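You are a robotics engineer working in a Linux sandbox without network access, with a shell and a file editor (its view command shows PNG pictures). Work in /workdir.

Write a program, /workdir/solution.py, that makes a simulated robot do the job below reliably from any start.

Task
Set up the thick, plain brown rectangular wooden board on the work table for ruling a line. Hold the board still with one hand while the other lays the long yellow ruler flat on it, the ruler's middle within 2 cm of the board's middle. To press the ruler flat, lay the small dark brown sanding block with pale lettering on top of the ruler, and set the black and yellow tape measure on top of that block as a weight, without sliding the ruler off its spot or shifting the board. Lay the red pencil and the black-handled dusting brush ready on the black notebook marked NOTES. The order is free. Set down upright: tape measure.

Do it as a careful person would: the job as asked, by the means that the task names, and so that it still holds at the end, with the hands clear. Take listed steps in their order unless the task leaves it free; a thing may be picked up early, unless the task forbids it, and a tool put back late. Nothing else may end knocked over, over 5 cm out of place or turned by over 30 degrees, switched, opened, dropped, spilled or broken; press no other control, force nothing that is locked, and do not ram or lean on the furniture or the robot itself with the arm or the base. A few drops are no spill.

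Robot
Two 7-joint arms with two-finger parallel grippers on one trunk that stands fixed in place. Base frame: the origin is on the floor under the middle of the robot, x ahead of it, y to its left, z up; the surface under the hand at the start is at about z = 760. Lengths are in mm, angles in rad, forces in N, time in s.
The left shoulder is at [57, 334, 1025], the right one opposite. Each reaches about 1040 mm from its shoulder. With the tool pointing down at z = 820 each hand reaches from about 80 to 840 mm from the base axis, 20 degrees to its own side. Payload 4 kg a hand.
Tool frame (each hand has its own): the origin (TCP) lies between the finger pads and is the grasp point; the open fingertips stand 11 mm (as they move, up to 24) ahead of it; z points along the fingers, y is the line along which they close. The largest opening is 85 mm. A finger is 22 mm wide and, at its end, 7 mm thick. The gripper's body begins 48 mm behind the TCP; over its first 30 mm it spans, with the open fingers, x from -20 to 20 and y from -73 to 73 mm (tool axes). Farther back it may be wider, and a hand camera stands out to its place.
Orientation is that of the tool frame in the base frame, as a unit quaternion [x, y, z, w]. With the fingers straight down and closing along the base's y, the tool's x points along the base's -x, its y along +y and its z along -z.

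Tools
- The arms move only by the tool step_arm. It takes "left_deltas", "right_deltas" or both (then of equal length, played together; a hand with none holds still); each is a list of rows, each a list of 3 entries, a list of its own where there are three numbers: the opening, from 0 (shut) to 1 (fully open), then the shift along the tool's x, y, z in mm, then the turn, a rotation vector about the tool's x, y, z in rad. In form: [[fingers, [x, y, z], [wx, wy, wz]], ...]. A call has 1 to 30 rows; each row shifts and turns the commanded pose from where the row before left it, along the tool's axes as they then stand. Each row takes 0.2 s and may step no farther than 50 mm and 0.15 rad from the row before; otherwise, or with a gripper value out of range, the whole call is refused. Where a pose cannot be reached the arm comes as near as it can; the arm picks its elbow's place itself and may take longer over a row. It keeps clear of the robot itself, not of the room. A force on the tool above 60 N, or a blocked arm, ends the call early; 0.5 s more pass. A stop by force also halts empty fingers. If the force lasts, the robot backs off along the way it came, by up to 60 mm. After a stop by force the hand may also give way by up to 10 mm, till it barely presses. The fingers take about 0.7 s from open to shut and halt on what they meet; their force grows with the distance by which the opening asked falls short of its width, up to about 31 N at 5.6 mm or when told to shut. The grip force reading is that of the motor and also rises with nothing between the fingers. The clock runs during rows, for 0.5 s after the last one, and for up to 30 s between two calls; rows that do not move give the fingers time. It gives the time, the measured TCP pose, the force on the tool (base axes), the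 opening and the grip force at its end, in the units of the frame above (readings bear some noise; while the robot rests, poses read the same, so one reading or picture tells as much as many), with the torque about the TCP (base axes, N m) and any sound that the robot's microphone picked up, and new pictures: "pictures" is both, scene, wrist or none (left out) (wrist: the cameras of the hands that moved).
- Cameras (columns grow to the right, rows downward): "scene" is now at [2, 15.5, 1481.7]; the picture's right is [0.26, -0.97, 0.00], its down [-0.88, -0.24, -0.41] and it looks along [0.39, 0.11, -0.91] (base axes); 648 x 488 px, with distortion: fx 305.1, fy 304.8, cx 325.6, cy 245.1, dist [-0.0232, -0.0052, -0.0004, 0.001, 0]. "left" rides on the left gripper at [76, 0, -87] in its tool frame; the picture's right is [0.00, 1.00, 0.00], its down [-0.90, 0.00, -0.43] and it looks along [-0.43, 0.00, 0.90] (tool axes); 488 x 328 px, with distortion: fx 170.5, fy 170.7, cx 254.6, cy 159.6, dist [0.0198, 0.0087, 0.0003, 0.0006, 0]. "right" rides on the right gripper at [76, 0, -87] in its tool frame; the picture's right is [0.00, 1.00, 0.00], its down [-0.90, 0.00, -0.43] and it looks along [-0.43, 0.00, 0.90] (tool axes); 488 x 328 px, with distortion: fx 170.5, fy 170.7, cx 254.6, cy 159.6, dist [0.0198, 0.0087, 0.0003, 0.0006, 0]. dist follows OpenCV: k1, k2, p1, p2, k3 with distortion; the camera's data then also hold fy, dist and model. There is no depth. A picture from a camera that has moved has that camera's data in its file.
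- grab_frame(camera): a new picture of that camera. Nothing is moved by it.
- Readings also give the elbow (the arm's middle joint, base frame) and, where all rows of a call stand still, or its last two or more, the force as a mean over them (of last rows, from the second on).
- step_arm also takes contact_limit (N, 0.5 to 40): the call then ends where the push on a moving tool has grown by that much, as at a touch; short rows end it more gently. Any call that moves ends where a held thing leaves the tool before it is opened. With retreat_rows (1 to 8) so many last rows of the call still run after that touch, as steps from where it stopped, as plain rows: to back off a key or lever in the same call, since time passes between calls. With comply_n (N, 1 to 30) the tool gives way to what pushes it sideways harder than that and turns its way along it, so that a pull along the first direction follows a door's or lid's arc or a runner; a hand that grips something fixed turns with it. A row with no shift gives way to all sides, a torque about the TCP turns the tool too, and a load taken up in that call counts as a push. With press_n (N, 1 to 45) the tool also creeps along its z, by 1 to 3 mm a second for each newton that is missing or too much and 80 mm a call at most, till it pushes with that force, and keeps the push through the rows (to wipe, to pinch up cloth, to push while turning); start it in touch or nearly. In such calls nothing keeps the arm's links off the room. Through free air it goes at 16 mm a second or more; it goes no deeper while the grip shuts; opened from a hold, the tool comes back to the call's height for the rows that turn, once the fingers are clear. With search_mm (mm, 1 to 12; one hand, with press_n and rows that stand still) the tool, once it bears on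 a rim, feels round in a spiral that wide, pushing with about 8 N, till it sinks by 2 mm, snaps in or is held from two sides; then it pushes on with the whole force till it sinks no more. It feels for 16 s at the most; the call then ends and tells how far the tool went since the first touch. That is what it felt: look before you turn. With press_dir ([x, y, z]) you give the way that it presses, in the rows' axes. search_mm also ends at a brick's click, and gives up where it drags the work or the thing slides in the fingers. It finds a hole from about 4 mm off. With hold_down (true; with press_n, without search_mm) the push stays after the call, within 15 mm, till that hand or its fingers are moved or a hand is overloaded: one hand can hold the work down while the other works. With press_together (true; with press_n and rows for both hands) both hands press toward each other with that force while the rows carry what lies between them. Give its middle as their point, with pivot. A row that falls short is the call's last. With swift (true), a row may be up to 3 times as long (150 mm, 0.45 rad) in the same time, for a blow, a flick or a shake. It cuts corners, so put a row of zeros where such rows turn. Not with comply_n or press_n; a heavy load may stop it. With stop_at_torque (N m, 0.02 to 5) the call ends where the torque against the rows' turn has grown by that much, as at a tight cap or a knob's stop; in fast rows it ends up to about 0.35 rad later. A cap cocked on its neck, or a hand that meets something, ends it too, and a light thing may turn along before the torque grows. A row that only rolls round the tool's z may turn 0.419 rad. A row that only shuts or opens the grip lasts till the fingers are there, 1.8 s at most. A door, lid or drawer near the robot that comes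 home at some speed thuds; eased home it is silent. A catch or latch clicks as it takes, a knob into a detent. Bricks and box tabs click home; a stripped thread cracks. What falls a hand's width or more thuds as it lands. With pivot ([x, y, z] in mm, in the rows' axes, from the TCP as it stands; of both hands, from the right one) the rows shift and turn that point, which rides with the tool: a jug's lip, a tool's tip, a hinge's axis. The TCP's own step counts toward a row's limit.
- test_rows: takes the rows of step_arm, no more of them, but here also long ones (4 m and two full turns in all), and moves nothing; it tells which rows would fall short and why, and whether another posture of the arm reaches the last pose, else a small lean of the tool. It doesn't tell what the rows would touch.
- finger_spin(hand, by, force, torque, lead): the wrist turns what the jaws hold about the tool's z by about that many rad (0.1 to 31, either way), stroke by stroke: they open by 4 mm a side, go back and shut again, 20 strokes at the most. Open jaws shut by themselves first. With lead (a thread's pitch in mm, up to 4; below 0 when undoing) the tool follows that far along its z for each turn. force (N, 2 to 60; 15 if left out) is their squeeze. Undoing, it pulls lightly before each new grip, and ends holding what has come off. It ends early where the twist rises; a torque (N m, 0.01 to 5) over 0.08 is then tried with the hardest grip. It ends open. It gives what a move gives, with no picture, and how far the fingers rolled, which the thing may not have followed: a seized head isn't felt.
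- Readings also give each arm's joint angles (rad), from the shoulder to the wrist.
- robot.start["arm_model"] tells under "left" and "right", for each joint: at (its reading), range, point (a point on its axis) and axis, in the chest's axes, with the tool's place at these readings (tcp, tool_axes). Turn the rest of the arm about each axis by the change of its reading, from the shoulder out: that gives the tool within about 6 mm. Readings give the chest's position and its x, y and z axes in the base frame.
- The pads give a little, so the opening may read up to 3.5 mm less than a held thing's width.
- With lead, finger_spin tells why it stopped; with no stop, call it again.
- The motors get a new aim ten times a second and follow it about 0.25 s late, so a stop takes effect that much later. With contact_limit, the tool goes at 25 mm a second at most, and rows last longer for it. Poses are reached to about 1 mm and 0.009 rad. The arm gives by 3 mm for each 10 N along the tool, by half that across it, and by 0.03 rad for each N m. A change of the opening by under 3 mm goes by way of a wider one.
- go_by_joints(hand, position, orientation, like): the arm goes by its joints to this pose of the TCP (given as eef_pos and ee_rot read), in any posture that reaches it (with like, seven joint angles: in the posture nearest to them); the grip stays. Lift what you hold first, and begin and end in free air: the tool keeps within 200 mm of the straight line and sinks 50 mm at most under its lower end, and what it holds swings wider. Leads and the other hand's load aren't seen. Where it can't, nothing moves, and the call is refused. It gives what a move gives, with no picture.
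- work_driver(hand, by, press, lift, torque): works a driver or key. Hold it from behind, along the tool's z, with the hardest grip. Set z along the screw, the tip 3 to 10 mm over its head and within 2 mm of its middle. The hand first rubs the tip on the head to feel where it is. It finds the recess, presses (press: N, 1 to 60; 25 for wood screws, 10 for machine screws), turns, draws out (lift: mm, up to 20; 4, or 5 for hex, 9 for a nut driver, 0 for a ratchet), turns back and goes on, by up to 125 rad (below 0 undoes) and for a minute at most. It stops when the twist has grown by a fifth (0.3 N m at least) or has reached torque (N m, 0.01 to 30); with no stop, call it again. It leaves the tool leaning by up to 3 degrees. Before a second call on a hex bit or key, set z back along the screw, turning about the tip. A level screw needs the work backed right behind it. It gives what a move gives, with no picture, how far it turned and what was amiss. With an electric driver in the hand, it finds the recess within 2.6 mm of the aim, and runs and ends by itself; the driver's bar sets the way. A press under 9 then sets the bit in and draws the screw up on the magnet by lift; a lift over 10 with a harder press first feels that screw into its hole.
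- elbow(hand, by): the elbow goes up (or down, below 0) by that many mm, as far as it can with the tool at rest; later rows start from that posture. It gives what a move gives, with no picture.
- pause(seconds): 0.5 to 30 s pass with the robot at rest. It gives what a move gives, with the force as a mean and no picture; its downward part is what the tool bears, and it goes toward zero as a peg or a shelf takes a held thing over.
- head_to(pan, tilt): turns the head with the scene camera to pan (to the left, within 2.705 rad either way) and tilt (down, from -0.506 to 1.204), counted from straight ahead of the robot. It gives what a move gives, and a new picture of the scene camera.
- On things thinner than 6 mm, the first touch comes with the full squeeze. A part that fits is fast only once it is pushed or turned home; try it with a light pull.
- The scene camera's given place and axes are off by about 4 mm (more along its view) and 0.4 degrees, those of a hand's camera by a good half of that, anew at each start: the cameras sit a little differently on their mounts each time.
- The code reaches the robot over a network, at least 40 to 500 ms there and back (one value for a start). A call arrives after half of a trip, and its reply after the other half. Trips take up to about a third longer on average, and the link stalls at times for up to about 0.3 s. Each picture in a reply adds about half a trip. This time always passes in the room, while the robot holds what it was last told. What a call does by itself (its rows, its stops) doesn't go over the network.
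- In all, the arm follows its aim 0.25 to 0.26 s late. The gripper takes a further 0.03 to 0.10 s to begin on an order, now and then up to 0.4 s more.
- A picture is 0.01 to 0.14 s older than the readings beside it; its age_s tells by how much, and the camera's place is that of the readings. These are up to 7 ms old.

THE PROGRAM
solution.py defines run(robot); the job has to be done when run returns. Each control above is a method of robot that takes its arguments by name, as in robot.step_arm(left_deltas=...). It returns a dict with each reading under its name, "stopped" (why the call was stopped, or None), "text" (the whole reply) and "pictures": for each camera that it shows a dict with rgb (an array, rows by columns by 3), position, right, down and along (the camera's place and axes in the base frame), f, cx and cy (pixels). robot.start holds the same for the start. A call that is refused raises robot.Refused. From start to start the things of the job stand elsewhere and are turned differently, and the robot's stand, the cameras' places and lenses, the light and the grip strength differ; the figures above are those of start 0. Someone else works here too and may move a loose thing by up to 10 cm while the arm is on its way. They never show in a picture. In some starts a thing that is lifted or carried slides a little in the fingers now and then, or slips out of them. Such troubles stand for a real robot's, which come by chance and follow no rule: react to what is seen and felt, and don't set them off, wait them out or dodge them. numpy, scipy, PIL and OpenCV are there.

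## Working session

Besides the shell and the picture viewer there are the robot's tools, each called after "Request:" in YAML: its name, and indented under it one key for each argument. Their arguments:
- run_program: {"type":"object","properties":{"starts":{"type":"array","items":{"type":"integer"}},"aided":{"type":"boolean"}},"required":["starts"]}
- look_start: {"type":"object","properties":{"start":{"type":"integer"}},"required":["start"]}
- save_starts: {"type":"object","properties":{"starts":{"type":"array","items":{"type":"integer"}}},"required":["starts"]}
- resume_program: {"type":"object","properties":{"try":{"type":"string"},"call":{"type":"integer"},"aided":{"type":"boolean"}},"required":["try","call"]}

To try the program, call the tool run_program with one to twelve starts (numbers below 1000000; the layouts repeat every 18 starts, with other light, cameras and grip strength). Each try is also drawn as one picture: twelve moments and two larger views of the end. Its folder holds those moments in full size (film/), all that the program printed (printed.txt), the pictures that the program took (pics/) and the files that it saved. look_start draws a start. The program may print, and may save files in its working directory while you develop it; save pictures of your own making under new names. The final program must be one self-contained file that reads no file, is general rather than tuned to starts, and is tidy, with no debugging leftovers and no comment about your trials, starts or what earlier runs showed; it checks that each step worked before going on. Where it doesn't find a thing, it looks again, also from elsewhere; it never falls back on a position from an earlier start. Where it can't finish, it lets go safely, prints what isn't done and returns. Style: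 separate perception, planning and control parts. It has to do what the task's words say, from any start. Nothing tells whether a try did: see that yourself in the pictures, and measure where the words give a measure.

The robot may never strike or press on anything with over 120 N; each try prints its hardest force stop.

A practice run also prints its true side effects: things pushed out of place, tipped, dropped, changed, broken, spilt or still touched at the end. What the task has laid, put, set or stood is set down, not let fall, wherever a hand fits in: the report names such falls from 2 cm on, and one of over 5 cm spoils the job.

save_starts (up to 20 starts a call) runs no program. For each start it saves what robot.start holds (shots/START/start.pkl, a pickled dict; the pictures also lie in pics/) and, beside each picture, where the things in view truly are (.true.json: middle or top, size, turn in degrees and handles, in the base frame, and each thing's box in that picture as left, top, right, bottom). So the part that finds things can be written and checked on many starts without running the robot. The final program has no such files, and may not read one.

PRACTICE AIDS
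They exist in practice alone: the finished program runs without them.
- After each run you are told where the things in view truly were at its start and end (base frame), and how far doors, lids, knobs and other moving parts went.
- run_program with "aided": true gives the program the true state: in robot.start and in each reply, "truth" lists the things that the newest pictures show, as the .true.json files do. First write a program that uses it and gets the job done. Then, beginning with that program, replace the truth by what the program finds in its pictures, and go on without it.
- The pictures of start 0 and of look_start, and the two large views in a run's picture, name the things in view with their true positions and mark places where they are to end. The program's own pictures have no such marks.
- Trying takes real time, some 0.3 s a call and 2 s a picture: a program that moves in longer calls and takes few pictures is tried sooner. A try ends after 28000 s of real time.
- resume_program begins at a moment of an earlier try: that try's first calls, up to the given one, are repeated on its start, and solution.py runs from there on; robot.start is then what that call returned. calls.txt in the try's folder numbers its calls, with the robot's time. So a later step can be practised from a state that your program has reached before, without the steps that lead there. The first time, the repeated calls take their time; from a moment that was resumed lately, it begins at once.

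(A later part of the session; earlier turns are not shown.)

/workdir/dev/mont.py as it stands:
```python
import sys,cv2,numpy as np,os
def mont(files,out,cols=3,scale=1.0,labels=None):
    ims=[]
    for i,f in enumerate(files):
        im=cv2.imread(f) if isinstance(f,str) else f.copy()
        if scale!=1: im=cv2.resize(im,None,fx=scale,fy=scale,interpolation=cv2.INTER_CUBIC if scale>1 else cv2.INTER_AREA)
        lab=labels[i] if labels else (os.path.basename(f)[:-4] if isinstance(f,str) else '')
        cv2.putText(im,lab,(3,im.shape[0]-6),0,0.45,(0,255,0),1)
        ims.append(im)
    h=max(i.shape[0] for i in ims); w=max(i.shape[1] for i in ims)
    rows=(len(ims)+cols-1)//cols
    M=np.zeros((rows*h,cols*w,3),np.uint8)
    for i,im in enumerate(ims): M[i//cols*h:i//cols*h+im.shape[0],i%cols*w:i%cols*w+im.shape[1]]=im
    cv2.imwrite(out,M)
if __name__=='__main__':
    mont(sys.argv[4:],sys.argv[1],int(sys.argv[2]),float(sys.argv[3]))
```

```bash
cd /workdir && cat src/p4_control.py src/p5_job.py
```

```text
# ======================================================================================
# Control: moving the hands, feeling for contact, taking pictures
# ======================================================================================

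MOST_ROWS = 30


class Rig:
    """The robot's controls, with the latest readings and what each hand was last told."""

    def __init__(self, robot):
        self.robot, self.reading = robot, robot.start
        self.arms = {hand: Arm(hand, robot.start) for hand in HANDS}
        self.aims = {hand: self.measured(hand) for hand in HANDS}
        self.openings = {hand: FULL_OPENING for hand in HANDS}

    def call(self, control, **arguments):
        reply = getattr(self.robot, control)(**arguments)
        self.reading = {**self.reading, **reply}
        return reply

    def joints(self, hand):
        return np.array(self.reading[f"{hand}_joint angles"])

    def measured(self, hand):
        axes = Rotation.from_quat(self.reading[f"{hand}_ee_rot"]).as_matrix()
        heading, roll, tilt = Rotation.from_matrix(axes * [-1, 1, -1]).as_euler("ZXY")
        return self.arms[hand].unwound([*self.reading[f"{hand}_eef_pos"], heading, -tilt, roll], self.joints(hand)[6])

    def is_at(self, hand, aim, tolerance=15.0):
        measured = self.measured(hand)
        turn = Rotation.from_matrix(tool_axes(measured).T @ tool_axes(aim)).magnitude()
        return max(np.linalg.norm(measured[:3] - aim[:3]), 200 * turn) < tolerance

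    def width(self, hand):
        return self.reading[f"{hand}_width"]

    def rows(self, hand, aims):
        """The rows that take the commanded pose through these aims."""
        aims = np.array([self.aims[hand], *aims])
        axes = tool_axes(aims)
        grip = float(np.clip(self.openings[hand] / FULL_OPENING, 0, 1))
        return [[grip, (axes[i].T @ (aims[i + 1, :3] - aims[i, :3])).tolist(),
                 Rotation.from_matrix(axes[i].T @ axes[i + 1]).as_rotvec().tolist()]
                for i in range(len(aims) - 1)]

    def steps(self, hand, waypoints, pace):
        """Aims along the waypoints, one for each row, that start and end gently."""
        points = np.array([self.aims[hand], *waypoints])
        legs = np.diff(points, axis=0)
        lengths = np.maximum(np.linalg.norm(legs[:, :3], axis=1) / pace[0], np.abs(legs[:, 3:]).sum(1) / pace[1])
        marks = np.append(0, np.cumsum(lengths + 1e-9))
        speeds = np.ones(int(np.ceil(marks[-1])) + (marks[-1] > 1))
        speeds[[0, -1]] = 0.5 if len(speeds) > 1 else 1
        at = np.cumsum(speeds) / speeds.sum() * marks[-1]
        return list(np.column_stack([np.interp(at, marks, column) for column in points.T]))

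    def can_follow(self, hand, waypoints):
        """Whether the arm gets through these waypoints from where it is."""
        aims = self.steps(hand, waypoints, FAST)
        aims = aims[::-1][::len(aims) // MOST_ROWS + 1][::-1]
        try:
            reply = self.robot.test_rows(**{f"{hand}_deltas": self.rows(hand, aims)})
        except self.robot.Refused:
            return False
        return f"{hand} hand would fall short" not in reply

    def step(self, hand, aims, **options):
        """One call with a row for each aim. Tells whether the hand got to the last one."""
        reply = self.call("step_arm", **{f"{hand}_deltas": self.rows(hand, aims)}, **options)
        self.aims[hand] = np.array(aims[-1])
        cut_short = reply["stopped"] or any(key.startswith(f"{hand} hand out of reach") for key in reply)
        for either in HANDS:
            if (cut_short and either == hand) or not self.is_at(either, self.aims[either], 6.0):
                self.aims[either] = self.measured(either)
        return not reply["stopped"] and self.is_at(hand, aims[-1])

    def play(self, hand, aims, **options):
        return all(self.step(hand, part, **options) for part in np.array_split(aims, -(-len(aims) // MOST_ROWS)))

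    def follow(self, hand, waypoints, pace=FAST, **options):
        return self.play(hand, self.steps(hand, waypoints, pace), **options)

    def change_posture(self, hand, aim, joints):
        """Goes to an aim high in free air by the joints, in the posture nearest to the given one."""
        self.call("go_by_joints", hand=hand, position=aim[:3].tolist(), like=list(joints),
                  orientation=Rotation.from_matrix(tool_axes(aim)).as_quat().tolist())
        self.aims[hand] = self.measured(hand)

    def trimmed(self, hand, aim):
        """The aim to command so that the hand, as it now deviates, gets to this one."""
        most = np.array([6, 6, 6, 0.03, 0.03, 0.03])
        return aim + np.clip(self.aims[hand] - self.measured(hand), -most, most)

    def feel_down(self, hand, aim, margin, depth):
        """Goes to a margin above an aim, and creeps down to a depth below it, until the hand touches.

        Gives how far above the aim it stopped, or None if it met nothing."""
        near = shifted(aim, margin * UP)
        if self.follow(hand, [near], (5.0, 0.03), contact_limit=5):
            near = self.trimmed(hand, near)
            if self.play(hand, [shifted(near, -down * UP) for down in np.arange(margin + depth)], contact_limit=3):
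                return None
        return self.measured(hand)[2] - aim[2]

    def set_fingers(self, hand, opening):
        self.openings[hand] = opening
        self.step(hand, [self.aims[hand]])
        return self.width(hand)

    def press_down(self, hand, force, shift=(0, 0, 0)):
        """Presses straight down while it makes a shift, and keeps pressing until the hand is moved."""
        aim = self.aims[hand]
        aims = [aim] * 8 + (list(np.linspace(aim, shifted(aim, shift), 15)) if np.any(shift) else [])
        self.step(hand, aims, press_n=force, press_dir=(tool_axes(aim).T @ -UP).tolist(), hold_down=True)
        self.aims[hand] = self.measured(hand)

    def bearing(self, hand):
        """The force with which a hand presses down."""
        return self.reading[f"{hand}_contact_force"][2]

    def turn_head(self, pan, tilt):
        self.call("head_to", pan=pan, tilt=tilt)

    def view(self, camera):
        picture = self.call("grab_frame", camera=camera)["pictures"][camera]
        return View(picture, body_spheres(self.reading, self.arms))


# ======================================================================================
# The job: look, take, carry, set down, check, and try again after a setback
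# ======================================================================================

HEAD_POSES = ((0.15, 0.95), (-0.4, 1.0), (0.7, 1.0), (0.1, 1.2))    # pan and tilt
GOOD_FIT, POOR_FIT = 0.76, 0.62     # of a sighting: what is believed at first, and at last
HOLDING_FORCE, DRAGGING_FORCE = 10.0, 5.0
MOST_TRIES = 25                     # for each thing


class Setback(Exception):
    """A step did not work out; the job goes on from what is found afterwards."""


class Blocked(Setback):
    """A hand did not get where it should, which speaks against trying the same plan again."""


def require(condition, complaint, setback=Setback):
    if not condition:
        raise setback(complaint)


class Job:
    def __init__(self, robot):
        self.robot, self.rig, self.scene = robot, Rig(robot), Scene()
        self.planner = None
        self.grasp = None           # of the thing that is in a hand
        self.holder = None          # the hand that presses on the board
        self.doubted = []           # things whose spots need a close look
        self.postures = {}          # each arm's joint angles at rest
        self.tries = Counter()      # for each thing
        self.misgrips = Counter()   # for each thing, in a row

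    # Looking

    def view(self, camera):
        view = self.rig.view(camera)
        self.scene.terrain.clear_up(view, self.scene.spots.values())
        return view

    def convincing(self, sighting):
        """Whether to believe a sighting; the bar sinks each time that the thing was not found."""
        misses = sum(spot.thing is sighting.spot.thing for spot in self.scene.refuted)
        return sighting.seen > 0.45 and sighting.fit > max(GOOD_FIT - 0.035 * misses, POOR_FIT)

    def update(self, view, *things):
        """Updates the spots of the things that a view shows well, and gives those things."""
        found = []
        for thing in things:
            sighting = self.scene.in_any_form(view, thing)
            if self.convincing(sighting):
                self.scene.settle(sighting.spot)
                found.append(sighting.spot.thing)
        return found

    def survey(self):
        """Finds all things with the head's camera, from another side if some are not in view."""
        self.rest(*HANDS)
        best, views = {}, []
        for pose in HEAD_POSES:
            self.rig.turn_head(*pose)
            views.append(self.rig.view("scene"))
            for thing in THINGS:
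                if thing not in best or best[thing].score < POOR_FIT:
                    sightings = [self.scene.anywhere(views[-1], thing), best.get(thing)]
                    best[thing] = max(filter(None, sightings), key=lambda sighting: sighting.score)
                    self.scene.spots[thing] = best[thing].spot
            if min(sighting.score for sighting in best.values()) >= POOR_FIT:
                break
        self.scene.terrain = Terrain(views[0], self.scene.spots.values())
        self.planner = Planner(self.rig.arms, self.scene.spots, self.scene.terrain)

    def inspect(self, thing):
        """Looks from close by at a thing and what lies on it. Tells whether it is there."""
        spot = self.scene.spots[thing]
        for hand, aim in self.planner.viewpoints(spot, self.rig.aims):
            self.rest(OTHER[hand])
            if self.rig.can_follow(hand, self.rig.arms[hand].route(self.rig.aims[hand], aim)):
                self.travel(hand, aim)
                return thing in self.update(self.view(hand), thing, *self.scene.riders(thing))
        return False

    def find(self, thing):
        """Finds a thing whose spot is in doubt: where it was, or else wherever the head sees it."""
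        for pose in (None, *HEAD_POSES):
            if pose:
                self.scene.refuted.append(self.scene.spots[thing])
                self.rest(*HANDS)
                self.rig.turn_head(*pose)
                self.scene.spots[thing] = self.scene.anywhere(self.view("scene"), thing).spot
            if self.inspect(thing) or thing not in self.scene.spots:    # it may be there in its other form
                self.doubted.remove(thing)
                return
        raise Setback(f"the {thing.name} is not to be found")

    def confirm(self, camera, spot, tolerance):
        """Requires a close look to show a thing near a spot, and gives where it is."""
        if spot.thing not in self.update(self.view(camera), spot.thing):
            self.doubted.append(spot.thing)
            raise Setback(f"the {spot.thing.name} is not where it was")
        now = self.scene.spots[spot.thing]
        require(now.shift_from(spot) < tolerance, f"the {spot.thing.name} has moved")
        return now

    def confirm_destination(self, thing):
        """Requires that the pile under the loaded hand has stayed, as far as the cameras see past the load."""
        hand, before = self.grasp.hand, self.scene.spots[thing]
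        close, held = self.view(hand), [self.grasp.spot(self.rig.measured(hand))]
        for camera in (hand, "scene"):
            sighting = self.scene.nearby(close if camera == hand else self.view(camera), thing, held)
            if sighting.seen > 0.25 and sighting.fit > GOOD_FIT:
                moved = sighting.spot.shift_from(before) > 30
                if moved or camera == hand:
                    self.scene.settle(sighting.spot)
                if moved:
                    self.doubted.append(thing)
                    raise Setback(f"the {thing.name} has moved")
                break
        if self.grasp.thing is TAPE and self.scene.unmoved(close, BLOCK, held).fit < POOR_FIT:
            self.grasp = replace(self.grasp, slid=45)       # as it would have to hang to push the block off
            self.doubted += [BOARD, BLOCK]
            raise Blocked(f"the {BLOCK.name} has moved")

    def review(self):
        """Checks the finished work with the head's camera, and doubts what looks otherwise."""
        self.rest(*HANDS)
        self.rig.turn_head(*HEAD_POSES[0])
        view = self.view("scene")
        for thing, spot in self.scene.spots.items():
            sighting = self.scene.nearby(view, thing)
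            if sighting.fit < POOR_FIT or sighting.spot.shift_from(spot) > 25:
                self.doubted.append(thing)

    # Moving an empty hand

    def travel(self, hand, aim):
        rig = self.rig
        rig.openings[hand] = FULL_OPENING
        arrived = rig.follow(hand, rig.arms[hand].route(rig.aims[hand], aim))
        require(arrived, f"the {hand} hand did not get through", Blocked)

    def rest(self, *hands):
        """Takes hands to their rest, and untwists an arm that has come into an odd posture."""
        rig = self.rig
        for hand in hands:
            aim = rig.arms[hand].rest_aim()
            if not rig.is_at(hand, aim):
                rig.openings[hand] = FULL_OPENING
                rig.follow(hand, rig.arms[hand].route(rig.aims[hand], aim))
                usual = self.postures.setdefault(hand, rig.joints(hand))
                if rig.aims[hand][2] > aim[2] - 60 and np.abs(rig.joints(hand) - usual).max() > 2.3:
                    rig.change_posture(hand, aim, usual)

    def withdraw(self, hand):
        """Lifts a hand straight off whatever it is at."""
        rig = self.rig
        way = [shifted(rig.aims[hand], height * UP) for height in (10, 55)]
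        if rig.aims[hand][2] < TABLE_Z + TRAVEL_HEIGHT:
            rig.follow(hand, [way[0], rig.arms[hand].within_reach(way[1])], CAREFUL)

    def touch(self, hand, aim, thing, leeway):
        """Sets the closed fingertips on a thing. Gives how far above the aim they met it, at most a leeway."""
        rig, arm, planned = self.rig, self.rig.arms[hand], self.scene.spots[thing]
        self.travel(hand, arm.plumb_overlook(aim[3], planned))
        aim = arm.unwound(carried_aim(aim, planned, self.confirm(hand, planned, 30)))
        rig.openings[hand] = 0
        way = [arm.within_reach(shifted(aim, height * UP)) for height in (80, 30 + leeway)]
        require(rig.follow(hand, way), f"the {thing.name} is out of reach", Blocked)
        height = rig.feel_down(hand, aim, leeway + 1, 8)
        if height is None or abs(height) > leeway:
            self.doubted.append(thing)
            raise Blocked(f"the fingers did not meet the {thing.name}")
        return height

    # Holding the board

    def hold_board(self, hand, aim):
        self.holder = hand
        self.touch(hand, aim, BOARD, 5)
        self.rig.press_down(hand, HOLDING_FORCE)
        self.require_hold()

    def require_hold(self):
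        require(self.rig.bearing(self.holder) > HOLDING_FORCE / 2, "the board is not held", Blocked)

    def release_board(self):
        """Lets go of the board, after the other hand has made room."""
        if self.holder:
            self.rest(OTHER[self.holder])
            self.withdraw(self.holder)
            self.holder = None

    # Taking a thing elsewhere

    def choose(self, thing):
        """The best transfer for a thing that the arms can follow: to its place, or else aside."""
        wanted = thing in GOES_ON and (GOES_ON[thing] not in GOES_ON or self.scene.in_place(GOES_ON[thing]))
        for transfer in self.planner.plans(thing, wanted):
            ways = self.planner.ways(transfer)
            self.rest(*map(OTHER.get, ways))
            if all(self.rig.can_follow(hand, self.rig.arms[hand].route(self.rig.aims[hand], way[0]) + way)
                   for hand, way in ways.items()):
                return transfer
        self.doubted.append(thing)
        raise Setback(f"there is no way to move the {thing.name}")

    def approach(self, grasp):
        """Brings the opened fingers just over a thing, looking twice on the way. Gives the grasp's aim."""
        rig, hand, thing = self.rig, grasp.hand, grasp.thing
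        arm, style, spot = rig.arms[hand], STYLES[thing], self.scene.spots[thing]
        self.travel(hand, arm.overlook(grasp.aim(spot), spot))
        spot = self.confirm(hand, spot, 30)
        rig.openings[hand] = style.opening
        low = arm.within_reach(shifted(arm.unwound(grasp.aim(spot)), (thing.height - style.tips + 28) * UP))
        require(rig.follow(hand, [low]), f"the {thing.name} is out of reach", Blocked)
        closer = self.scene.nearby(self.view(hand), thing).spot
        if closer.shift_from(spot) > 12:
            self.doubted.append(thing)
            raise Setback(f"the {thing.name} has moved")
        self.scene.settle(closer)
        return arm.unwound(grasp.aim(self.scene.spots[thing]))

    def take(self, grasp):
        """Grips a thing, after feeling with the fingertips for the ground beside it."""
        rig, hand, thing, style = self.rig, grasp.hand, grasp.thing, STYLES[grasp.thing]
        aim = self.approach(grasp)
        self.doubted.append(thing)
        self.misgrips[thing] += 1
        if thing is TAPE:
            require(rig.follow(hand, [aim], (5.0, 0.03), contact_limit=4), f"the fingers met the {thing.name}", Blocked)
        else:
            above = style.tips + grasp.tip_depth(style.width) - grasp.tip_depth(style.opening)
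            touch = rig.feel_down(hand, shifted(aim, -above * UP), 5, 5)
            require(touch is None or touch < max(5, thing.height - 4), f"the fingers met the {thing.name}", Blocked)
            rig.play(hand, [shifted(rig.aims[hand], (above + (4 if touch is None else 0)) * UP)])
        width = rig.set_fingers(hand, 0)
        if not style.width - 5 < width < style.width + 4:
            rig.set_fingers(hand, style.opening)
            raise Blocked(f"the fingers did not close on the {thing.name}")
        self.grasp, self.misgrips[thing] = grasp, 0

    def require_grip(self):
        """Notes where the held thing is, and opens the hand if it has slipped out."""
        grasp, style = self.grasp, STYLES[self.grasp.thing]
        spot = grasp.spot(self.rig.measured(grasp.hand))
        self.scene.spots[grasp.thing] = replace(spot, base=float(self.scene.level(grasp.thing, spot.xy)))
        if self.rig.width(grasp.hand) < style.width - 5:
            self.grasp = None
            self.rig.set_fingers(grasp.hand, style.opening)
            raise Setback(f"the {grasp.thing.name} slipped out of the fingers")

    def carry(self, target):
        rig, hand = self.rig, self.grasp.hand
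        way = LowPath(self.planner, self.grasp, rig.aims[hand], target, rig.aims.get(self.holder)).waypoints()
        arrived = rig.follow(hand, way, STYLES[self.grasp.thing].pace)
        self.require_grip()
        require(arrived, f"the {hand} hand did not get through", Blocked)

    def set_down(self, target):
        """Lowers the held thing until it bears on what is under it, and lets go."""
        rig, grasp, style = self.rig, self.grasp, STYLES[self.grasp.thing]
        aim = shifted(rig.arms[grasp.hand].unwound(grasp.aim(target)), max(0, -style.tips) * UP)
        touch = rig.feel_down(grasp.hand, aim, 12, 8 + grasp.slid)
        self.require_grip()
        if touch is None:
            self.doubted += [foundation(grasp.thing), GOES_ON.get(grasp.thing, grasp.thing)]
            raise Setback(f"nothing bears the {grasp.thing.name}")
        self.let_go()
        self.scene.spots[grasp.thing] = target

    def stand_up(self):
        """Swings the toppled tape measure in the hand onto its foot, and lets go."""
        rig, hand = self.rig, self.grasp.hand
        *swing, standing = rig.arms[hand].unwound(self.grasp.righting(self.scene.spots[TOPPLED]))
        require(rig.follow(hand, swing, CAREFUL), f"the {hand} hand did not get through", Blocked)
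        rig.feel_down(hand, standing, 12, 10)
        self.let_go()

    def let_go(self):
        hand, style = self.grasp.hand, STYLES[self.grasp.thing]
        self.grasp = None
        self.rig.set_fingers(hand, min(style.opening, style.width + 16))
        self.withdraw(hand)

    def perform(self, transfer):
        """Carries out a transfer, and looks at how the thing and its pile lie afterwards."""
        grasp, arm = transfer.grasp, self.rig.arms[transfer.grasp.hand]
        base = self.scene.spots[foundation(grasp.thing)] if transfer.target.base > TABLE_Z else None
        target = partial(self.scene.following, transfer.target, base)
        if transfer.hold is not None:
            self.hold_board(OTHER[grasp.hand], transfer.hold)
            self.travel(grasp.hand, arm.overlook(grasp.aim(target()), base))
            self.confirm(grasp.hand, self.scene.spots[BOARD], 20)
        self.take(grasp)
        if transfer.rights:
            self.stand_up()
            return
        self.carry(target())
        if self.holder:
            self.require_hold()
        elif base:
            self.confirm_destination(base.thing)
        self.set_down(target())
        self.travel(grasp.hand, arm.overlook(grasp.aim(target()), base or target()))
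        pile = [base.thing, *self.scene.riders(base.thing)] if base else [grasp.thing]
        if grasp.thing in self.update(self.view(grasp.hand), *pile):
            self.doubted.remove(grasp.thing)

    def bring(self, thing):
        """Gets a thing to its place, or one step nearer to that."""
        transfer = self.choose(thing)
        try:
            self.perform(transfer)
        except Blocked:
            self.planner.failed.append(transfer)
            raise
        self.clear_hands()

    # Recovering

    def cramped(self, thing):
        """Whether a flat thing on the table may lean on another, or leaves the fingers no room."""
        spot = self.scene.spots[thing]
        too_near = thing in (BLOCK, TOPPLED) and self.planner.crowding(spot, 25) > 0
        return thing is not TAPE and spot.base == TABLE_Z and (too_near or self.misgrips[thing] > 1)

    def drag(self, thing):
        """Draws a thing into the open with the closed fingertips."""
        hand, aim, shift = self.planner.drag(thing)
        self.misgrips[thing] = 0
        self.rest(OTHER[hand])
        raised = self.touch(hand, aim, thing, BOARD.height)
        self.doubted.append(thing)
        self.rig.press_down(hand, DRAGGING_FORCE, shift - raised * UP)
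        self.withdraw(hand)

    def put_aside(self):
        """Sets the held thing down on the bare table, or failing that right where it is."""
        grasp, rig = self.grasp, self.rig
        try:
            here = grasp.spot(rig.measured(grasp.hand))
            options = self.planner.place_options(grasp, here, self.planner.parking(grasp.thing, here.xy))
            require(options, f"there is no room for the {grasp.thing.name}")
            self.carry(options[0][1])
            self.set_down(options[0][1])
        except (Setback, self.robot.Refused):
            if self.grasp:
                depth = rig.measured(grasp.hand)[2] - TABLE_Z
                rig.follow(grasp.hand, [shifted(rig.aims[grasp.hand], -depth * UP)], (3.0, 0.03), contact_limit=3)
                self.let_go()

    def clear_hands(self):
        """Leaves both hands empty and off the work."""
        if self.grasp:
            self.put_aside()
        for hand in HANDS:
            if hand != self.holder:
                self.withdraw(hand)
        self.release_board()

    # The whole

    def next_step(self):
        """The next thing that needs attention and what to do with it, or None."""
        for thing in self.doubted:
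            if self.tries[thing] < MOST_TRIES:
                return thing, self.find
        for thing in (TOPPLED, *GOES_ON):
            below = GOES_ON.get(thing)
            ready = thing in self.scene.spots and (below not in GOES_ON or self.scene.in_place(below))
            if ready and not self.scene.in_place(thing):
                top = [thing, *self.scene.riders(thing)][-1]
                if self.tries[top] < MOST_TRIES and not {top, below} & set(self.doubted):
                    return top, self.drag if self.cramped(top) else self.bring
        return None

    def work(self):
        """Takes step after step until nothing is left that can be done."""
        while step := self.next_step():
            thing, action = step
            try:
                self.tries[thing] += action != self.find
                action(thing)
            except (Setback, self.robot.Refused) as setback:
                print(f"Setback: {setback}.")
                self.tries[thing] += 3 * (action == self.find)
                self.clear_hands()
            self.doubted = [thing for thing in dict.fromkeys(self.doubted) if thing in self.scene.spots]

    def run(self):
        self.survey()
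        for _ in range(3):
            self.work()
            self.review()
            if not self.doubted:
                break
        self.work()
        self.rest(*HANDS)
        undone = [thing for thing in GOES_ON if thing in self.doubted or not self.scene.in_place(thing)]
        for thing in undone:
            print(f"Not done: the {thing.name} is not seen to lie on the {GOES_ON[thing].name}.")
        if not undone:
            print("Done.")


def run(robot):
    Job(robot).run()
```

```bash
cd /workdir && sed -n 125,215p src/p3_planning.py; cat src/d_tail.py; cat dev/ev_topple.py; cat dev/crops.py
```

```text
        return np.maximum(0, 40 - gaps) / 10

    def aim_costs(self, hand, aims, opening, obstacles):
        """The cost of each aim: the arm's strain, and its nearness to things and to the other arm."""
        aims = np.asarray(aims, float)
        costs = self.arms[hand].strain(aims)
        able = np.isfinite(costs)
        if able.any():
            spheres = hand_spheres(opening)
            centres = place_spheres(aims[able], spheres)[..., :3]
            gaps = np.min([spot.distance(centres) for spot in obstacles], 0) - spheres[:, 3]
            heights = centres[..., 2] - spheres[:, 3] - TABLE_Z
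            sunk = np.maximum(0, self.terrain.solid[self.terrain.index(centres[..., :2])] - heights)
            costs[able] += (np.maximum(0, 10 - gaps.min(1)) ** 2 / 25 + sunk[:, 12:].mean(1) / 30
                            + np.maximum(0, 28 - heights[:, 12:].min(1)) ** 2 / 100 + self.intrusion(hand, aims[able]))
        return costs

    def grasp_options(self, spot, hands):
        """The feasible grasps of a thing with their costs, cheapest first."""
        style, options = STYLES[spot.thing], []
        tilts = [t for t in np.arange(-12, 7) * 0.08 if abs(t) <= style.most_tilt]
        rolls = (0, -0.15, 0.15, -0.3, 0.3) if style.round else (0,)
        for hand in hands:
            grasps = [Grasp(hand, spot.thing, *values) for values in product((0, np.pi), tilts, rolls, style.offsets)]
            costs = self.aim_costs(hand, [g.aim(spot) for g in grasps], style.opening, self.obstacles(spot.thing))
            options += [(cost + 1.5 * abs(g.tilt) + 5 * abs(g.roll) + abs(g.along) / 30
                         + 0.4 * sum(g.resembles(other.grasp) for other in self.failed), g)
                        for cost, g in zip(costs, grasps) if np.isfinite(cost)]
        return sorted(options, key=lambda option: option[0])

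    def place_options(self, grasp, spot, targets):
        """The feasible ones of the (cost, spot) targets for a thing held at a spot, cheapest first."""
        if not targets:
            return []
        arm = self.arms[grasp.hand]
        below = [thing for thing, other in self.spots.items() if other.top <= targets[0][1].base + 1]
        aims = np.array([grasp.aim(target) for _, target in targets])
        costs = self.aim_costs(grasp.hand, aims, STYLES[grasp.thing].opening, self.obstacles(grasp.thing, *below))
        costs += np.abs(arm.unwound(aims)[:, 3] - arm.unwound(grasp.aim(spot))[3]) * grasp.thing.length / 700
        options = [(cost + extra, target) for cost, (extra, target) in zip(costs, targets) if np.isfinite(cost)]
        return sorted(options, key=lambda option: option[0])

    def transfers(self, thing, targets, hands=HANDS, count=8):
        """The best ways to take a thing to one of the targets, cheapest first."""
        spot, best = self.spots[thing], []
        for pick_cost, grasp in self.grasp_options(spot, hands):
            if len(best) >= count and pick_cost > best[count - 1].cost:
                break
            best += [Transfer(pick_cost + place_cost, grasp, target)
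                     for place_cost, target in self.place_options(grasp, spot, targets)[:2]]
            best.sort(key=lambda transfer: transfer.cost)
        return best[:count]

    def crowding(self, spot, room, more=()):
        """A cost for a thing lying nearer than room to others that stand higher than its base."""
        outline = np.vstack([spot.outline(step=10), spot.xy])
        gaps = [other.level_distance(outline).min() for other in [*self.obstacles(spot.thing), *more]
                if other.top > spot.base + 1]
        gap = min(gaps, default=np.inf)
        return 3 * max(0, 1 - gap / room) ** 2 + (50 if gap < 6 else 0)

    def targets(self, thing):
        """The spots at which the job would have a thing, with their costs."""
        below, targets = self.spots[GOES_ON[thing]], []
        for turn in np.arange(24) * np.pi / 12:
            spot, askew = Spot(thing, below.xy, below.yaw + turn, below.top), abs(wrap(turn, np.pi))
            if below.thing is not NOTEBOOK:
                targets.append((1.5 * askew + self.crowding(spot, 60), spot))
                continue
            for across in (-45, -27, 0, 27, 45):        # leaves room for a second thing
                beside = replace(spot, xy=spot.to_base([0, across]))
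                overhang = max(0, below.level_distance(beside.outline()).max() + 8)
                cost = overhang / 6 + askew / 2 + abs(abs(across) - 27) / 25 + self.crowding(beside, 35)
                targets.append((cost, beside))
        return targets

    def parking(self, thing, near, keep_clear=()):
        """Spots on the bare table where a thing is out of the way and that are easy to get to, with their costs."""
        targets, terrain = [], self.terrain
        free = (cv2.dilate(terrain.heights(), terrain.disc(30)) == 0) & (terrain.depth(terrain.cells) > 35)
        for *offset, yaw in product(*[np.arange(-480, 481, 40)] * 2, np.arange(8) * np.pi / 4):
            spot = Spot(thing, near + offset, yaw)
            if free[terrain.index(spot.outline(step=20))].all():
                barred = 1 - free[terrain.index(np.linspace(near, spot.xy, 12))].mean()
                cost = np.hypot(*offset) / 200 + 5 * barred + 3 * self.crowding(spot, 90, keep_clear)
                if thing is TOPPLED:
                    cost += min(arm.swing_strain(spot) for arm in self.arms.values())
                targets.append((cost, spot))
        return sorted(targets, key=lambda target: target[0])[:150]

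    def holds(self, hand, target):


# ---- development logging (not part of the final program) ----
import pickle, time, traceback
np.set_printoptions(suppress=True, linewidth=200, precision=2)
_NAMES={'mahogany blank':BOARD,'notebook':NOTEBOOK,'ruler':RULER,'sanding block':BLOCK,'tape measure':TAPE,'pencil':PENCIL,'dusting brush':BRUSH}
_LOG=[]; _TXT=[]; _ST={'truth':{},'job':None}
def _say(*a):
    _TXT.append(f"[{_ST['job'].rig.reading['clock']:6.1f} #{_ST.get('n',0)}] "+' '.join(str(x) for x in a))
def _wrapm(cls,name,after=None,before=None):
    old=getattr(cls,name)
    def new(self,*a,**k):
        if before: before(self,*a,**k)
        r=old(self,*a,**k)
        if after: after(self,r,*a,**k)
        return r
    setattr(cls,name,new)
def _truth(thing):
    for t in _ST['job'].rig.reading.get('truth',[]):
        if _NAMES.get(t['name']) in (thing,OTHER_FORM.get(thing,0)):
            return Spot(thing,np.array(t['centre'][:2]),np.radians(t['yaw'])+(np.pi/2 if thing in (BLOCK,NOTEBOOK) else 0),t['foot_top_z'][0]),t['tilt']
def _desc(s):
    t=_truth(s.spot.thing); d=f"{s.spot.thing.name[:6]} {s.spot.xy.round()} {np.degrees(s.spot.yaw):.0f} z{s.spot.base:.0f} sc {s.score:.2f} seen {s.seen:.2f} fit {s.fit:.2f}"
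    if t: d+=f" ERR {t[0].to_local(s.spot.xy).round(1)} {np.degrees(wrap(s.spot.yaw-t[0].yaw,np.pi)):.0f} dz {s.spot.base-t[0].base:.0f} tilt {t[1]}"
    return d
def _after_call(self,r,control,**k):
    _ST['n']=_ST.get('n',0)+1
    if r.get('sound'): _say('SOUND',r['sound'])
    if r.get('stopped') and 'contact_limit' not in k: _say('STOP',control,str(r['stopped'])[:150])
    if control=='step_arm' and 'short' in r['text']: _say('SHORT',r['text'][max(0,r['text'].index('short')-80):][:220].replace('\n',' '))
    if control=='grab_frame':
        j=_ST['job']; _say('pic',len(_LOG),k['camera'])
        _LOG.append(dict(r={**self.reading},camera=k['camera'],spots={t.name:(s.xy,s.yaw,s.base) for t,s in j.scene.spots.items()},held=j.grasp and {**j.grasp.__dict__,'thing':j.grasp.thing.name}))
        for t in self.reading.get('truth',[]):
            if j.grasp and _NAMES.get(t['name']) is j.grasp.thing:
                e=j.grasp.spot(self.measured(j.grasp.hand)); _say('  inhand',e.to_local(t['centre'][:2]).round(1),round(t['centre'][2]-e.base-e.thing.height/2,1),'tilt',t['tilt'])
_wrapm(Rig,'call',_after_call)
_wrapm(Scene,'nearby',lambda s,r,*a:_say('  near',_desc(r)))
_wrapm(Scene,'in_any_form',lambda s,r,v,t:r.spot.thing is t or _say('  FORM',_desc(r)))
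_wrapm(Scene,'anywhere',lambda s,r,*a:_say('  any ',_desc(r)))
_wrapm(Rig,'feel_down',lambda s,r,h,aim,*a:_say('touch',h,r if r is None else round(r,1),(s.measured(h)-aim).round(3)[[0,1,3,4,5]]))
_wrapm(Rig,'set_fingers',lambda s,r,h,o:_say('fingers',h,o,'->',r,s.reading[h+'_grasp_force']))
_wrapm(Rig,'bearing',lambda s,r,h:_say('bearing',r))
_wrapm(Rig,'can_follow',lambda s,r,h,w:r or _say('CANNOT',h,np.round(w[-1],2)))
_wrapm(Rig,'change_posture',before=lambda s,h,a,j:_say('POSTURE',h,s.joints(h)))
def _dev(s,r,h,a,**k):
    if r and not s.is_at(h,a[-1],8): _say('DEV',h,(s.measured(h)-a[-1]).round(3),s.joints(h))
    if abs(s.joints(h)[2])>2.2: _say('ODD',h,s.joints(h))
_wrapm(Rig,'step',_dev)
_wrapm(Rig,'play',lambda s,r,h,a,**k:r or 'contact_limit' in k or _say('MISSED',h,(s.measured(h)-a[-1]).round(2),s.joints(h)))
_wrapm(Job,'choose',lambda s,r,t:_say('PLAN',r.grasp.thing.name,f"{r.cost:.1f}",r.grasp.hand,np.round([r.grasp.turn,r.grasp.tilt,r.grasp.roll,r.grasp.along],2),'to',r.target.xy.round(),round(np.degrees(r.target.yaw)),r.target.base,'hold',None if r.hold is None else r.hold.round(2)))
_wrapm(LowPath,'waypoints',lambda s,r:_ST['job'].grasp and _say('path',len(r)*5,'top',round(max(w[2] for w in r)-s.lowest+s.style.clearance)))
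for _n in ('find','review','put_aside'): _wrapm(Job,_n,before=lambda s,*a,_n=_n:_say(_n.upper(),*[t.name for t in a]))
_print=print
def print(*a): _say('PRINT',*a); _print(*a)
def run(robot):
    job=Job(robot); _ST['job']=job; _ST['n']=0
    try: job.run()
    except Exception: _TXT.append(traceback.format_exc()); raise
    finally:
        open('log.txt','w').write('\n'.join(_TXT)+'\n'); pickle.dump((robot.start,_LOG),open('dev.pkl','wb'))
import sys,glob,os,time,pickle; sys.path[:0]=['/workdir/dev']
import lib as S, show, numpy as np
from dataclasses import replace
np.set_printoptions(suppress=True,linewidth=220,precision=1)
for d in sorted(sum([glob.glob('/workdir/runs/'+g) for g in sys.argv[2:]],[])):
    if not os.path.exists(d+'/dev.pkl'): continue
    start,arms,L=show.load(os.path.basename(d)); n=0
    for i,e in enumerate(L):
        if e['camera']=='scene' or S.TAPE not in e['true'] or e['held']: continue
        t=[t for t in e['r']['truth'] if t['name']=='tape measure'][0]
        if (t['tilt']>45)!=(sys.argv[1]=='lying'): continue
        v=show.view(e,arms); tr=e['true'][S.TAPE]
        p=v.project(np.array(t['centre'])); 
        if not(60<p[0]<430 and 20<p[1]<260) or np.hypot(*(tr.xy-e['r'][e['camera']+'_eef_pos'][:2]))>130: continue
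        n+=1
        if n>10: break
        sc=S.Scene(); sc.spots=dict(e['spots'])
        if S.TAPE not in sc.spots: sc.spots[S.TAPE]=replace(sc.spots.pop(S.TOPPLED),thing=S.TAPE)
        t0=time.time(); a=sc.nearby(v,S.TAPE); b=max(sc.sightings(v,S.TOPPLED,sc.spots[S.TAPE].xy,150),key=lambda s:s.score)
        print(f"{os.path.basename(d)}:{i:<3} tilt {t['tilt']:3} up {a.score:.2f}/{a.seen:.2f} lying {b.score:.2f}/{b.seen:.2f} fit {b.fit:.2f}",b.spot.to_local(tr.xy),round(np.degrees(S.wrap(b.spot.yaw-tr.yaw))),b.spot.base,f'{time.time()-t0:.1f}s')
"""crops.py name run:pic ...: enlarged crops round a thing's true place."""
import sys; sys.path[:0]=['/workdir/dev']
import show, lib as S, numpy as np, cv2
from mont import mont
ims=[]; cache={}
for a in sys.argv[2:]:
    run,i=a.split(':')
    if run not in cache: cache={run:show.load(run)}
    start,arms,L=cache[run]; e=L[int(i)]; v=show.view(e,arms)
    t=[t for t in e['r']['truth'] if t['name']==sys.argv[1]][0]; c=np.array(t['centre']); p=v.project(c); r=70*v.focal_length/((c-v.position)@v.matrix[2])
    M=np.array([[150/r,0,150-p[0]*150/r],[0,150/r,150-p[1]*150/r]])
    ims.append(cv2.warpAffine(e['r']['pictures'][e['camera']]['rgb'][...,::-1].copy(),M,(300,300),flags=cv2.INTER_CUBIC))
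    print(a,{k:t[k] for k in t if k not in('name','box')})
mont(ims,'/workdir/view/a.png',4,1)
```

```bash
cd /workdir && head -70 runs/029_start208/log.txt | cut -c1-200; python3 dev/crops.py "tape measure" 029_start208:4 029_start208:5 029_start208:6 029_start208:7 029_start208:8 029_start208:11 2>&1 | tail
```

```text
[ 304.4 #3] pic 0 scene
[ 304.4 #3]   any  board [385.  50.] 81 z760 sc 0.68 seen 1.00 fit 0.68 ERR [5.6 1.1] 0 dz 0 tilt 0
[ 304.4 #3]   any  notebo [ 495. -209.] 123 z760 sc 0.93 seen 1.00 fit 0.93 ERR [ 3.7 -7.9] -0 dz 0 tilt 0
[ 304.4 #3]   any  ruler [384.  51.] 80 z790 sc 0.78 seen 1.00 fit 0.78 ERR [-7.7 -2.2] -1 dz 0 tilt 0
[ 304.4 #3]   any  sandin [334.  46.] 80 z790 sc 0.85 seen 1.00 fit 0.85 ERR [4.9 2.9] -1 dz 0 tilt 0
[ 304.4 #3]   any  tape m [365.  73.] 178 z803 sc 0.82 seen 1.00 fit 0.82 ERR [ -7.3 -74.5] -82 dz 15 tilt 94
[ 304.4 #3]   any  pencil [ 473. -219.] 123 z773 sc 1.00 seen 1.00 fit 1.00 ERR [1.6 3.3] 0 dz 1 tilt 18
[ 304.4 #3]   any  dustin [ 515. -198.] 303 z773 sc 1.00 seen 1.00 fit 1.00 ERR [-4.1  1.9] 1 dz 3 tilt 1
[ 304.4 #3] PLAN tape measure 1.5 left [0. 0. 0. 0.] to [385. 330.] 180 760.0 hold None
[ 323.2 #5] pic 1 left
[ 323.2 #5]   near tape m [414.  76.] 180 z790 sc 0.78 seen 1.00 fit 0.78 ERR [-18.9 -26.6] -80 dz 2 tilt 94
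[ 323.2 #5]   FORM topple [441.  52.] 350 z790 sc 0.96 seen 1.00 fit 0.96 ERR [0.5 4.1] -90 dz 2 tilt 94
[ 323.2 #5] PRINT Setback: the tape measure is not where it was.
[ 323.2 #5] PLAN toppled tape measure 7.7 left [3.14 0.   0.   0.  ] to [481. 532.] 135 760.0 hold None
[ 328.6 #7] pic 2 left
[ 328.6 #7]   near topple [443.  53.] 350 z790 sc 0.95 seen 1.00 fit 0.95 ERR [-1.   5.6] -90 dz 2 tilt 94
[ 332.3 #9] pic 3 left
[ 332.3 #9]   near topple [443.  53.] 349 z790 sc 0.98 seen 1.00 fit 0.98 ERR [-1.4  5.7] 89 dz 2 tilt 94
[ 339.8 #11] touch left -0.4 [-0.35 -0.11  0.01 -0.   -0.  ]
[ 342.8 #13] fingers left 0 -> 71.7 39.3
[ 342.8 #13] path 610 top 50
[ 358.3 #17] touch left 1.3 [-1.42 -0.28  0.01  0.   -0.  ]
[ 359.5 #18] fingers left 85.0 -> 85.2 0.0
[ 362.7 #21] pic 4 left
[ 362.7 #21]   near topple [482. 531.] 133 z760 sc 0.93 seen 1.00 fit 0.93 ERR [1.2 4.6] 87 dz 0 tilt 90
[ 362.7 #21] PLAN toppled tape measure 2.5 left [ 0.   -0.95  0.    0.  ] to [482. 531.] 133 760.0 hold None
[ 372.7 #24] pic 5 left
[ 372.7 #24]   near topple [478. 526.] 292 z760 sc 0.94 seen 1.00 fit 0.94 ERR [-4.5  3.7] 66 dz 0 tilt 90
[ 377.4 #25] SHORT  far as the arm can: row 10 (row 10: joint 4 at its end (1 is at the shoulder); short by 11.0 mm and 0.14 rad) right_eef_pos: [275.9, -666.5, 1050.4] right_ee_rot: [0.877, -0.481, -
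[ 377.4 #25] MISSED left [-79.94  93.7   54.78  -1.62   0.     0.  ] [-1.94  1.23 -1.46  2.53 -0.66 -0.82  1.68]
[ 377.4 #25] PRINT Setback: the toppled tape measure is out of reach.
[ 379.1 #26] PLAN toppled tape measure 2.1 left [0. 0. 0. 0.] to [478. 646.] 135 760.0 hold None
[ 384.9 #28] pic 6 left
[ 384.9 #28]   near topple [481. 530.] 134 z760 sc 0.92 seen 1.00 fit 0.92 ERR [0.1 4.2] 88 dz 0 tilt 90
[ 391.3 #29] SHORT r as the arm can: row 20 (row 20: joint 6, 7 at its end (1 is at the shoulder); short by 5.0 mm and 0.122 rad) right_eef_pos: [276.0, -666.5, 1050.4] right_ee_rot: [0.877, -0.48, -0
[ 391.3 #29] MISSED left [ 0.41 -0.88  8.14  0.22 -0.    0.  ] [-1.03  1.64 -2.05  1.71 -1.57 -2.05  3.06]
[ 391.3 #29] PRINT Setback: the toppled tape measure is out of reach.
[ 393.0 #30] PLAN toppled tape measure 1.9 left [3.14 0.   0.   0.  ] to [481. 650.] 135 760.0 hold None
[ 395.1 #31] SHORT far as the arm can: row 1 (row 1: joint 6, 7 at its end (1 is at the shoulder); short by 12.0 mm and 0.0 rad) right_eef_pos: [276.0, -666.5, 1050.5] right_ee_rot: [0.877, -0.48, -0.
[ 395.1 #31] MISSED left [  0.81  -1.28 -18.06  -2.91  -0.    -0.  ] [-1.03  1.49 -2.07  1.63 -1.7  -2.06  3.06]
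[ 395.1 #31] PRINT Setback: the left hand did not get through.
[ 395.1 #31] CANNOT left [481.07 649.91 780.44   2.36   0.24   0.  ]
[ 395.1 #31] CANNOT left [480.91 650.06 780.44   2.36  -0.24   0.  ]
[ 395.1 #31] CANNOT left [480.99 649.98 778.26   2.36   0.     0.  ]
[ 395.1 #31] PLAN toppled tape measure 2.2 left [3.14 0.24 0.   0.  ] to [481. 650.] 135 760.0 hold None
[ 402.5 #33] pic 7 left
[ 402.5 #33]   near topple [482. 525.] 258 z760 sc 0.91 seen 1.00 fit 0.91 ERR [-2.8  0.5] 32 dz 0 tilt 90
[ 402.5 #33] PRINT Setback: the toppled tape measure has moved.
[ 402.5 #33] CANNOT left [481.81 645.25 780.44   2.36   0.24   0.  ]
[ 402.5 #33] CANNOT left [481.66 645.4  780.44   2.36  -0.24   0.  ]
[ 402.5 #33] CANNOT left [481.74 645.33 778.26   2.36   0.     0.  ]
[ 402.5 #33] CANNOT left [481.96 645.11 780.94   2.36   0.32   0.  ]
[ 402.5 #33] CANNOT left [481.69 645.38 779.09   2.36   0.08   0.  ]
[ 402.5 #33] CANNOT left [481.52 645.55 780.94   2.36  -0.32   0.  ]
[ 402.5 #33] CANNOT left [481.79 645.28 779.09   2.36  -0.08   0.  ]
[ 402.5 #33] CANNOT left [482.14 644.93 781.34   2.36   0.4    0.  ]
[ 402.5 #33] PRINT Setback: there is no way to move the toppled tape measure.
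[ 402.5 #33] FIND toppled tape measure
[ 409.2 #35] pic 8 left
[ 409.2 #35]   near topple [483. 530.] 137 z760 sc 0.95 seen 1.00 fit 0.95 ERR [1.4 2.5] -89 dz 0 tilt 90
[ 409.2 #35] CANNOT left [483.28 649.69 780.44   2.36   0.24   0.  ]
[ 409.2 #35] CANNOT left [483.13 649.85 780.44   2.36  -0.24   0.  ]
[ 409.2 #35] CANNOT left [483.21 649.77 778.26   2.36   0.     0.  ]
[ 409.2 #35] PLAN toppled tape measure 2.2 left [3.14 0.24 0.   0.  ] to [483. 650.] 135 760.0 hold None
[ 415.0 #37] pic 9 left
[ 415.0 #37]   near topple [482. 533.] 135 z760 sc 0.89 seen 1.00 fit 0.89 ERR [3. 5.] 89 dz 0 tilt 90
[ 417.6 #39] pic 10 left
[ 417.6 #39]   near topple [480. 530.] 137 z760 sc 0.97 seen 1.00 fit 0.97 ERR [-0.8  4.9] -89 dz 0 tilt 90
[ 424.4 #41] touch left -0.2 [ 0.7  -0.3   0.   -0.01  0.  ]
[ 427.1 #43] fingers left 0 -> 71.9 39.1
029_start208:4 {'centre': [484.0, 527.0, 776.0], 'size': [72.0, 32.0, 67.0], 'yaw': 46.0, 'tilt': 90, 'foot_top_z': [760.0, 792.0]}
029_start208:5 {'centre': [484.0, 527.0, 776.0], 'size': [72.0, 32.0, 67.0], 'yaw': 46.0, 'tilt': 90, 'foot_top_z': [760.0, 792.0]}
029_start208:6 {'centre': [484.0, 527.0, 776.0], 'size': [72.0, 32.0, 67.0], 'yaw': 46.0, 'tilt': 90, 'foot_top_z': [760.0, 792.0]}
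029_start208:7 {'centre': [484.0, 527.0, 776.0], 'size': [72.0, 32.0, 67.0], 'yaw': 46.0, 'tilt': 90, 'foot_top_z': [760.0, 792.0]}
029_start208:8 {'centre': [484.0, 527.0, 776.0], 'size': [72.0, 32.0, 67.0], 'yaw': 46.0, 'tilt': 90, 'foot_top_z': [760.0, 792.0]}
029_start208:11 {'centre': [487.0, 647.0, 776.0], 'size': [72.0, 32.0, 67.0], 'yaw': 44.0, 'tilt': 90, 'foot_top_z': [760.0, 792.0]}
```

View /workdir/view/a.png

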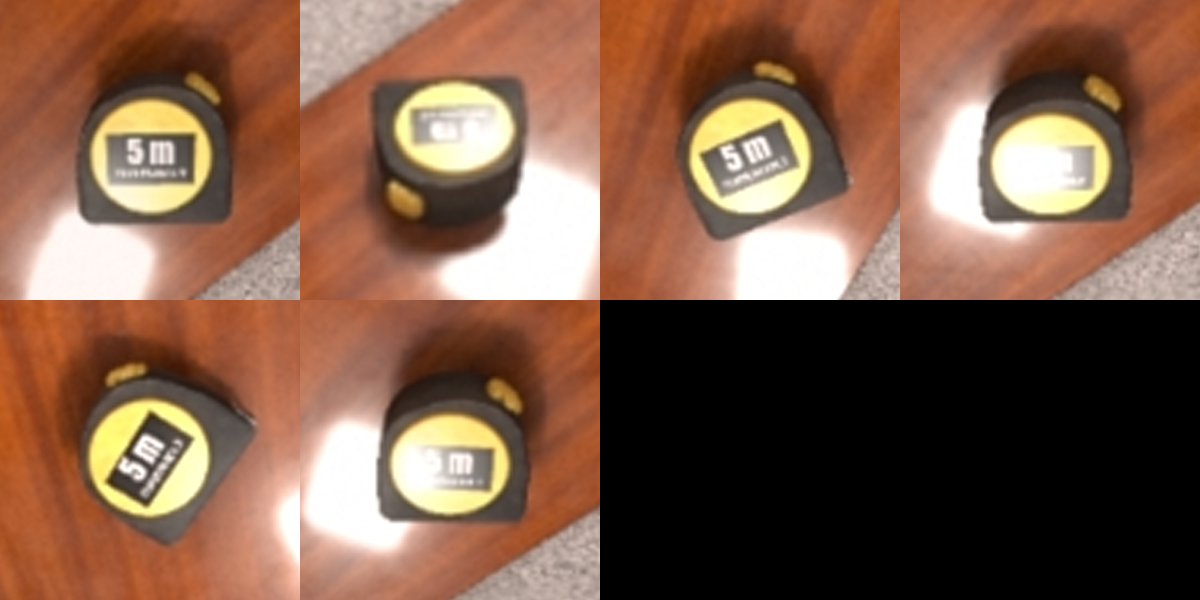

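```bash
cd /workdir && cat /tmp/v.py; cat dev/show.py; cat dev/lib.py | head -20
```

```text
import sys; sys.path[:0]=['/workdir/dev']
import lib as S, show, numpy as np, cv2
from mont import mont
ims=[]
for a in sys.argv[1:]:
    run,i=a.split(':'); start,arms,L=show.load(run); e=L[int(i)]; v=show.view(e,arms)
    sc=S.Scene(); sc.spots=dict(e['spots'])
    b=max(sc.sightings(v,S.TOPPLED,sc.spots[S.TAPE].xy,150),key=lambda s:s.score).spot
    p=v.project(np.array([*b.xy,b.top])); r=60*v.focal_length/((np.array([*b.xy,b.top])-v.position)@v.matrix[2]); k=150/r
    M=np.array([[k,0,150-p[0]*k],[0,k,150-p[1]*k]])
    im=cv2.warpAffine(e['r']['pictures'][e['camera']]['rgb'][...,::-1].copy(),M,(300,300),flags=cv2.INTER_CUBIC)
    y=cv2.cvtColor(cv2.warpAffine(np.uint8(np.nan_to_num(S.yellow(v.features),nan=0.3)*255),M,(300,300)),cv2.COLOR_GRAY2BGR)
    for part in S.toppled_parts(2.5)[:7]:
        q=part.probes.reshape(-1,3); q=np.column_stack([b.to_base(q[:,:2]),q[:,2]+b.base])
        for u in v.project(q)@M[:,:2].T+M[:,2]:
            cv2.circle(im,tuple(int(x) for x in u),2,(255,0,0),-1); cv2.circle(y,tuple(int(x) for x in u),2,(255,0,0),-1)
    ims+=[im,y]
mont(ims,'/workdir/view/a.png',4,1)
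"""show.py run pic [pic ...]: pictures of a run with believed (green) and true (red) outlines."""
import sys,pickle; sys.path[:0]=['/workdir/dev']
import lib as S, numpy as np, cv2
from mont import mont
NAMES={'mahogany blank':S.BOARD,'notebook':S.NOTEBOOK,'ruler':S.RULER,'sanding block':S.BLOCK,'tape measure':S.TAPE,'pencil':S.PENCIL,'dusting brush':S.BRUSH}
BY={t.name:t for t in S.LOOKS}
def load(run):
    start,L=pickle.load(open(f'/workdir/runs/{run}/dev.pkl','rb'))
    arms={h:S.Arm(h,start) for h in S.HANDS}
    for e in L:
        e['spots']={BY[n]:S.Spot(BY[n],*v) for n,v in e['spots'].items()}
        e['true']={NAMES[t['name']]:S.Spot(NAMES[t['name']],np.array(t['centre'][:2]),np.radians(t['yaw'])+(np.pi/2 if NAMES[t['name']] in (S.BLOCK,S.NOTEBOOK) else 0),t['foot_top_z'][0]) for t in e['r'].get('truth',[]) if t['name'] in NAMES}
    return start,arms,L
def view(e,arms): return S.View(e['r']['pictures'][e['camera']],S.body_spheres(e['r'],arms))
def draw(e,arms,extra=(),K=2):
    v=view(e,arms); im=e['r']['pictures'][e['camera']]['rgb'][...,::-1].copy()
    im[np.isnan(v.features[...,0])]//=2
    im=cv2.resize(im,None,fx=K,fy=K)
    for spots,col in ((e['spots'].values(),(0,255,0)),(e['true'].values(),(0,0,255)),(extra,(255,255,0))):
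        for s in spots:
            p=np.column_stack([s.outline(step=10),np.full(len(s.outline(step=10)),s.top)])
            if ((p-v.position)@v.matrix[2]).min()>5: cv2.polylines(im,[(v.project(p)*K).round().astype(np.int32)],True,col)
    return im
if __name__=='__main__':
    start,arms,L=load(sys.argv[1]); ims=[draw(L[int(i)],arms) for i in sys.argv[2:]]
    mont(ims,'/workdir/view/a.png',min(len(ims),2),1 if len(ims)==1 else 0.7)
"""Sets up a board for ruling a line, and lays a pencil and a brush on a notebook.

The parts are: the model of things and robot, perception, planning, control, and the job
that ties them together. Lengths are in mm, angles in rad, places in the base frame.
"""
from collections import Counter
from dataclasses import dataclass, field, replace
from functools import partial
from itertools import product

import cv2
import numpy as np
from scipy.ndimage import gaussian_filter1d
from scipy.sparse import csr_matrix
from scipy.sparse.csgraph import dijkstra
from scipy.spatial.transform import Rotation

# ======================================================================================
# Model: the things of the job and the robot's body
# ======================================================================================
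```

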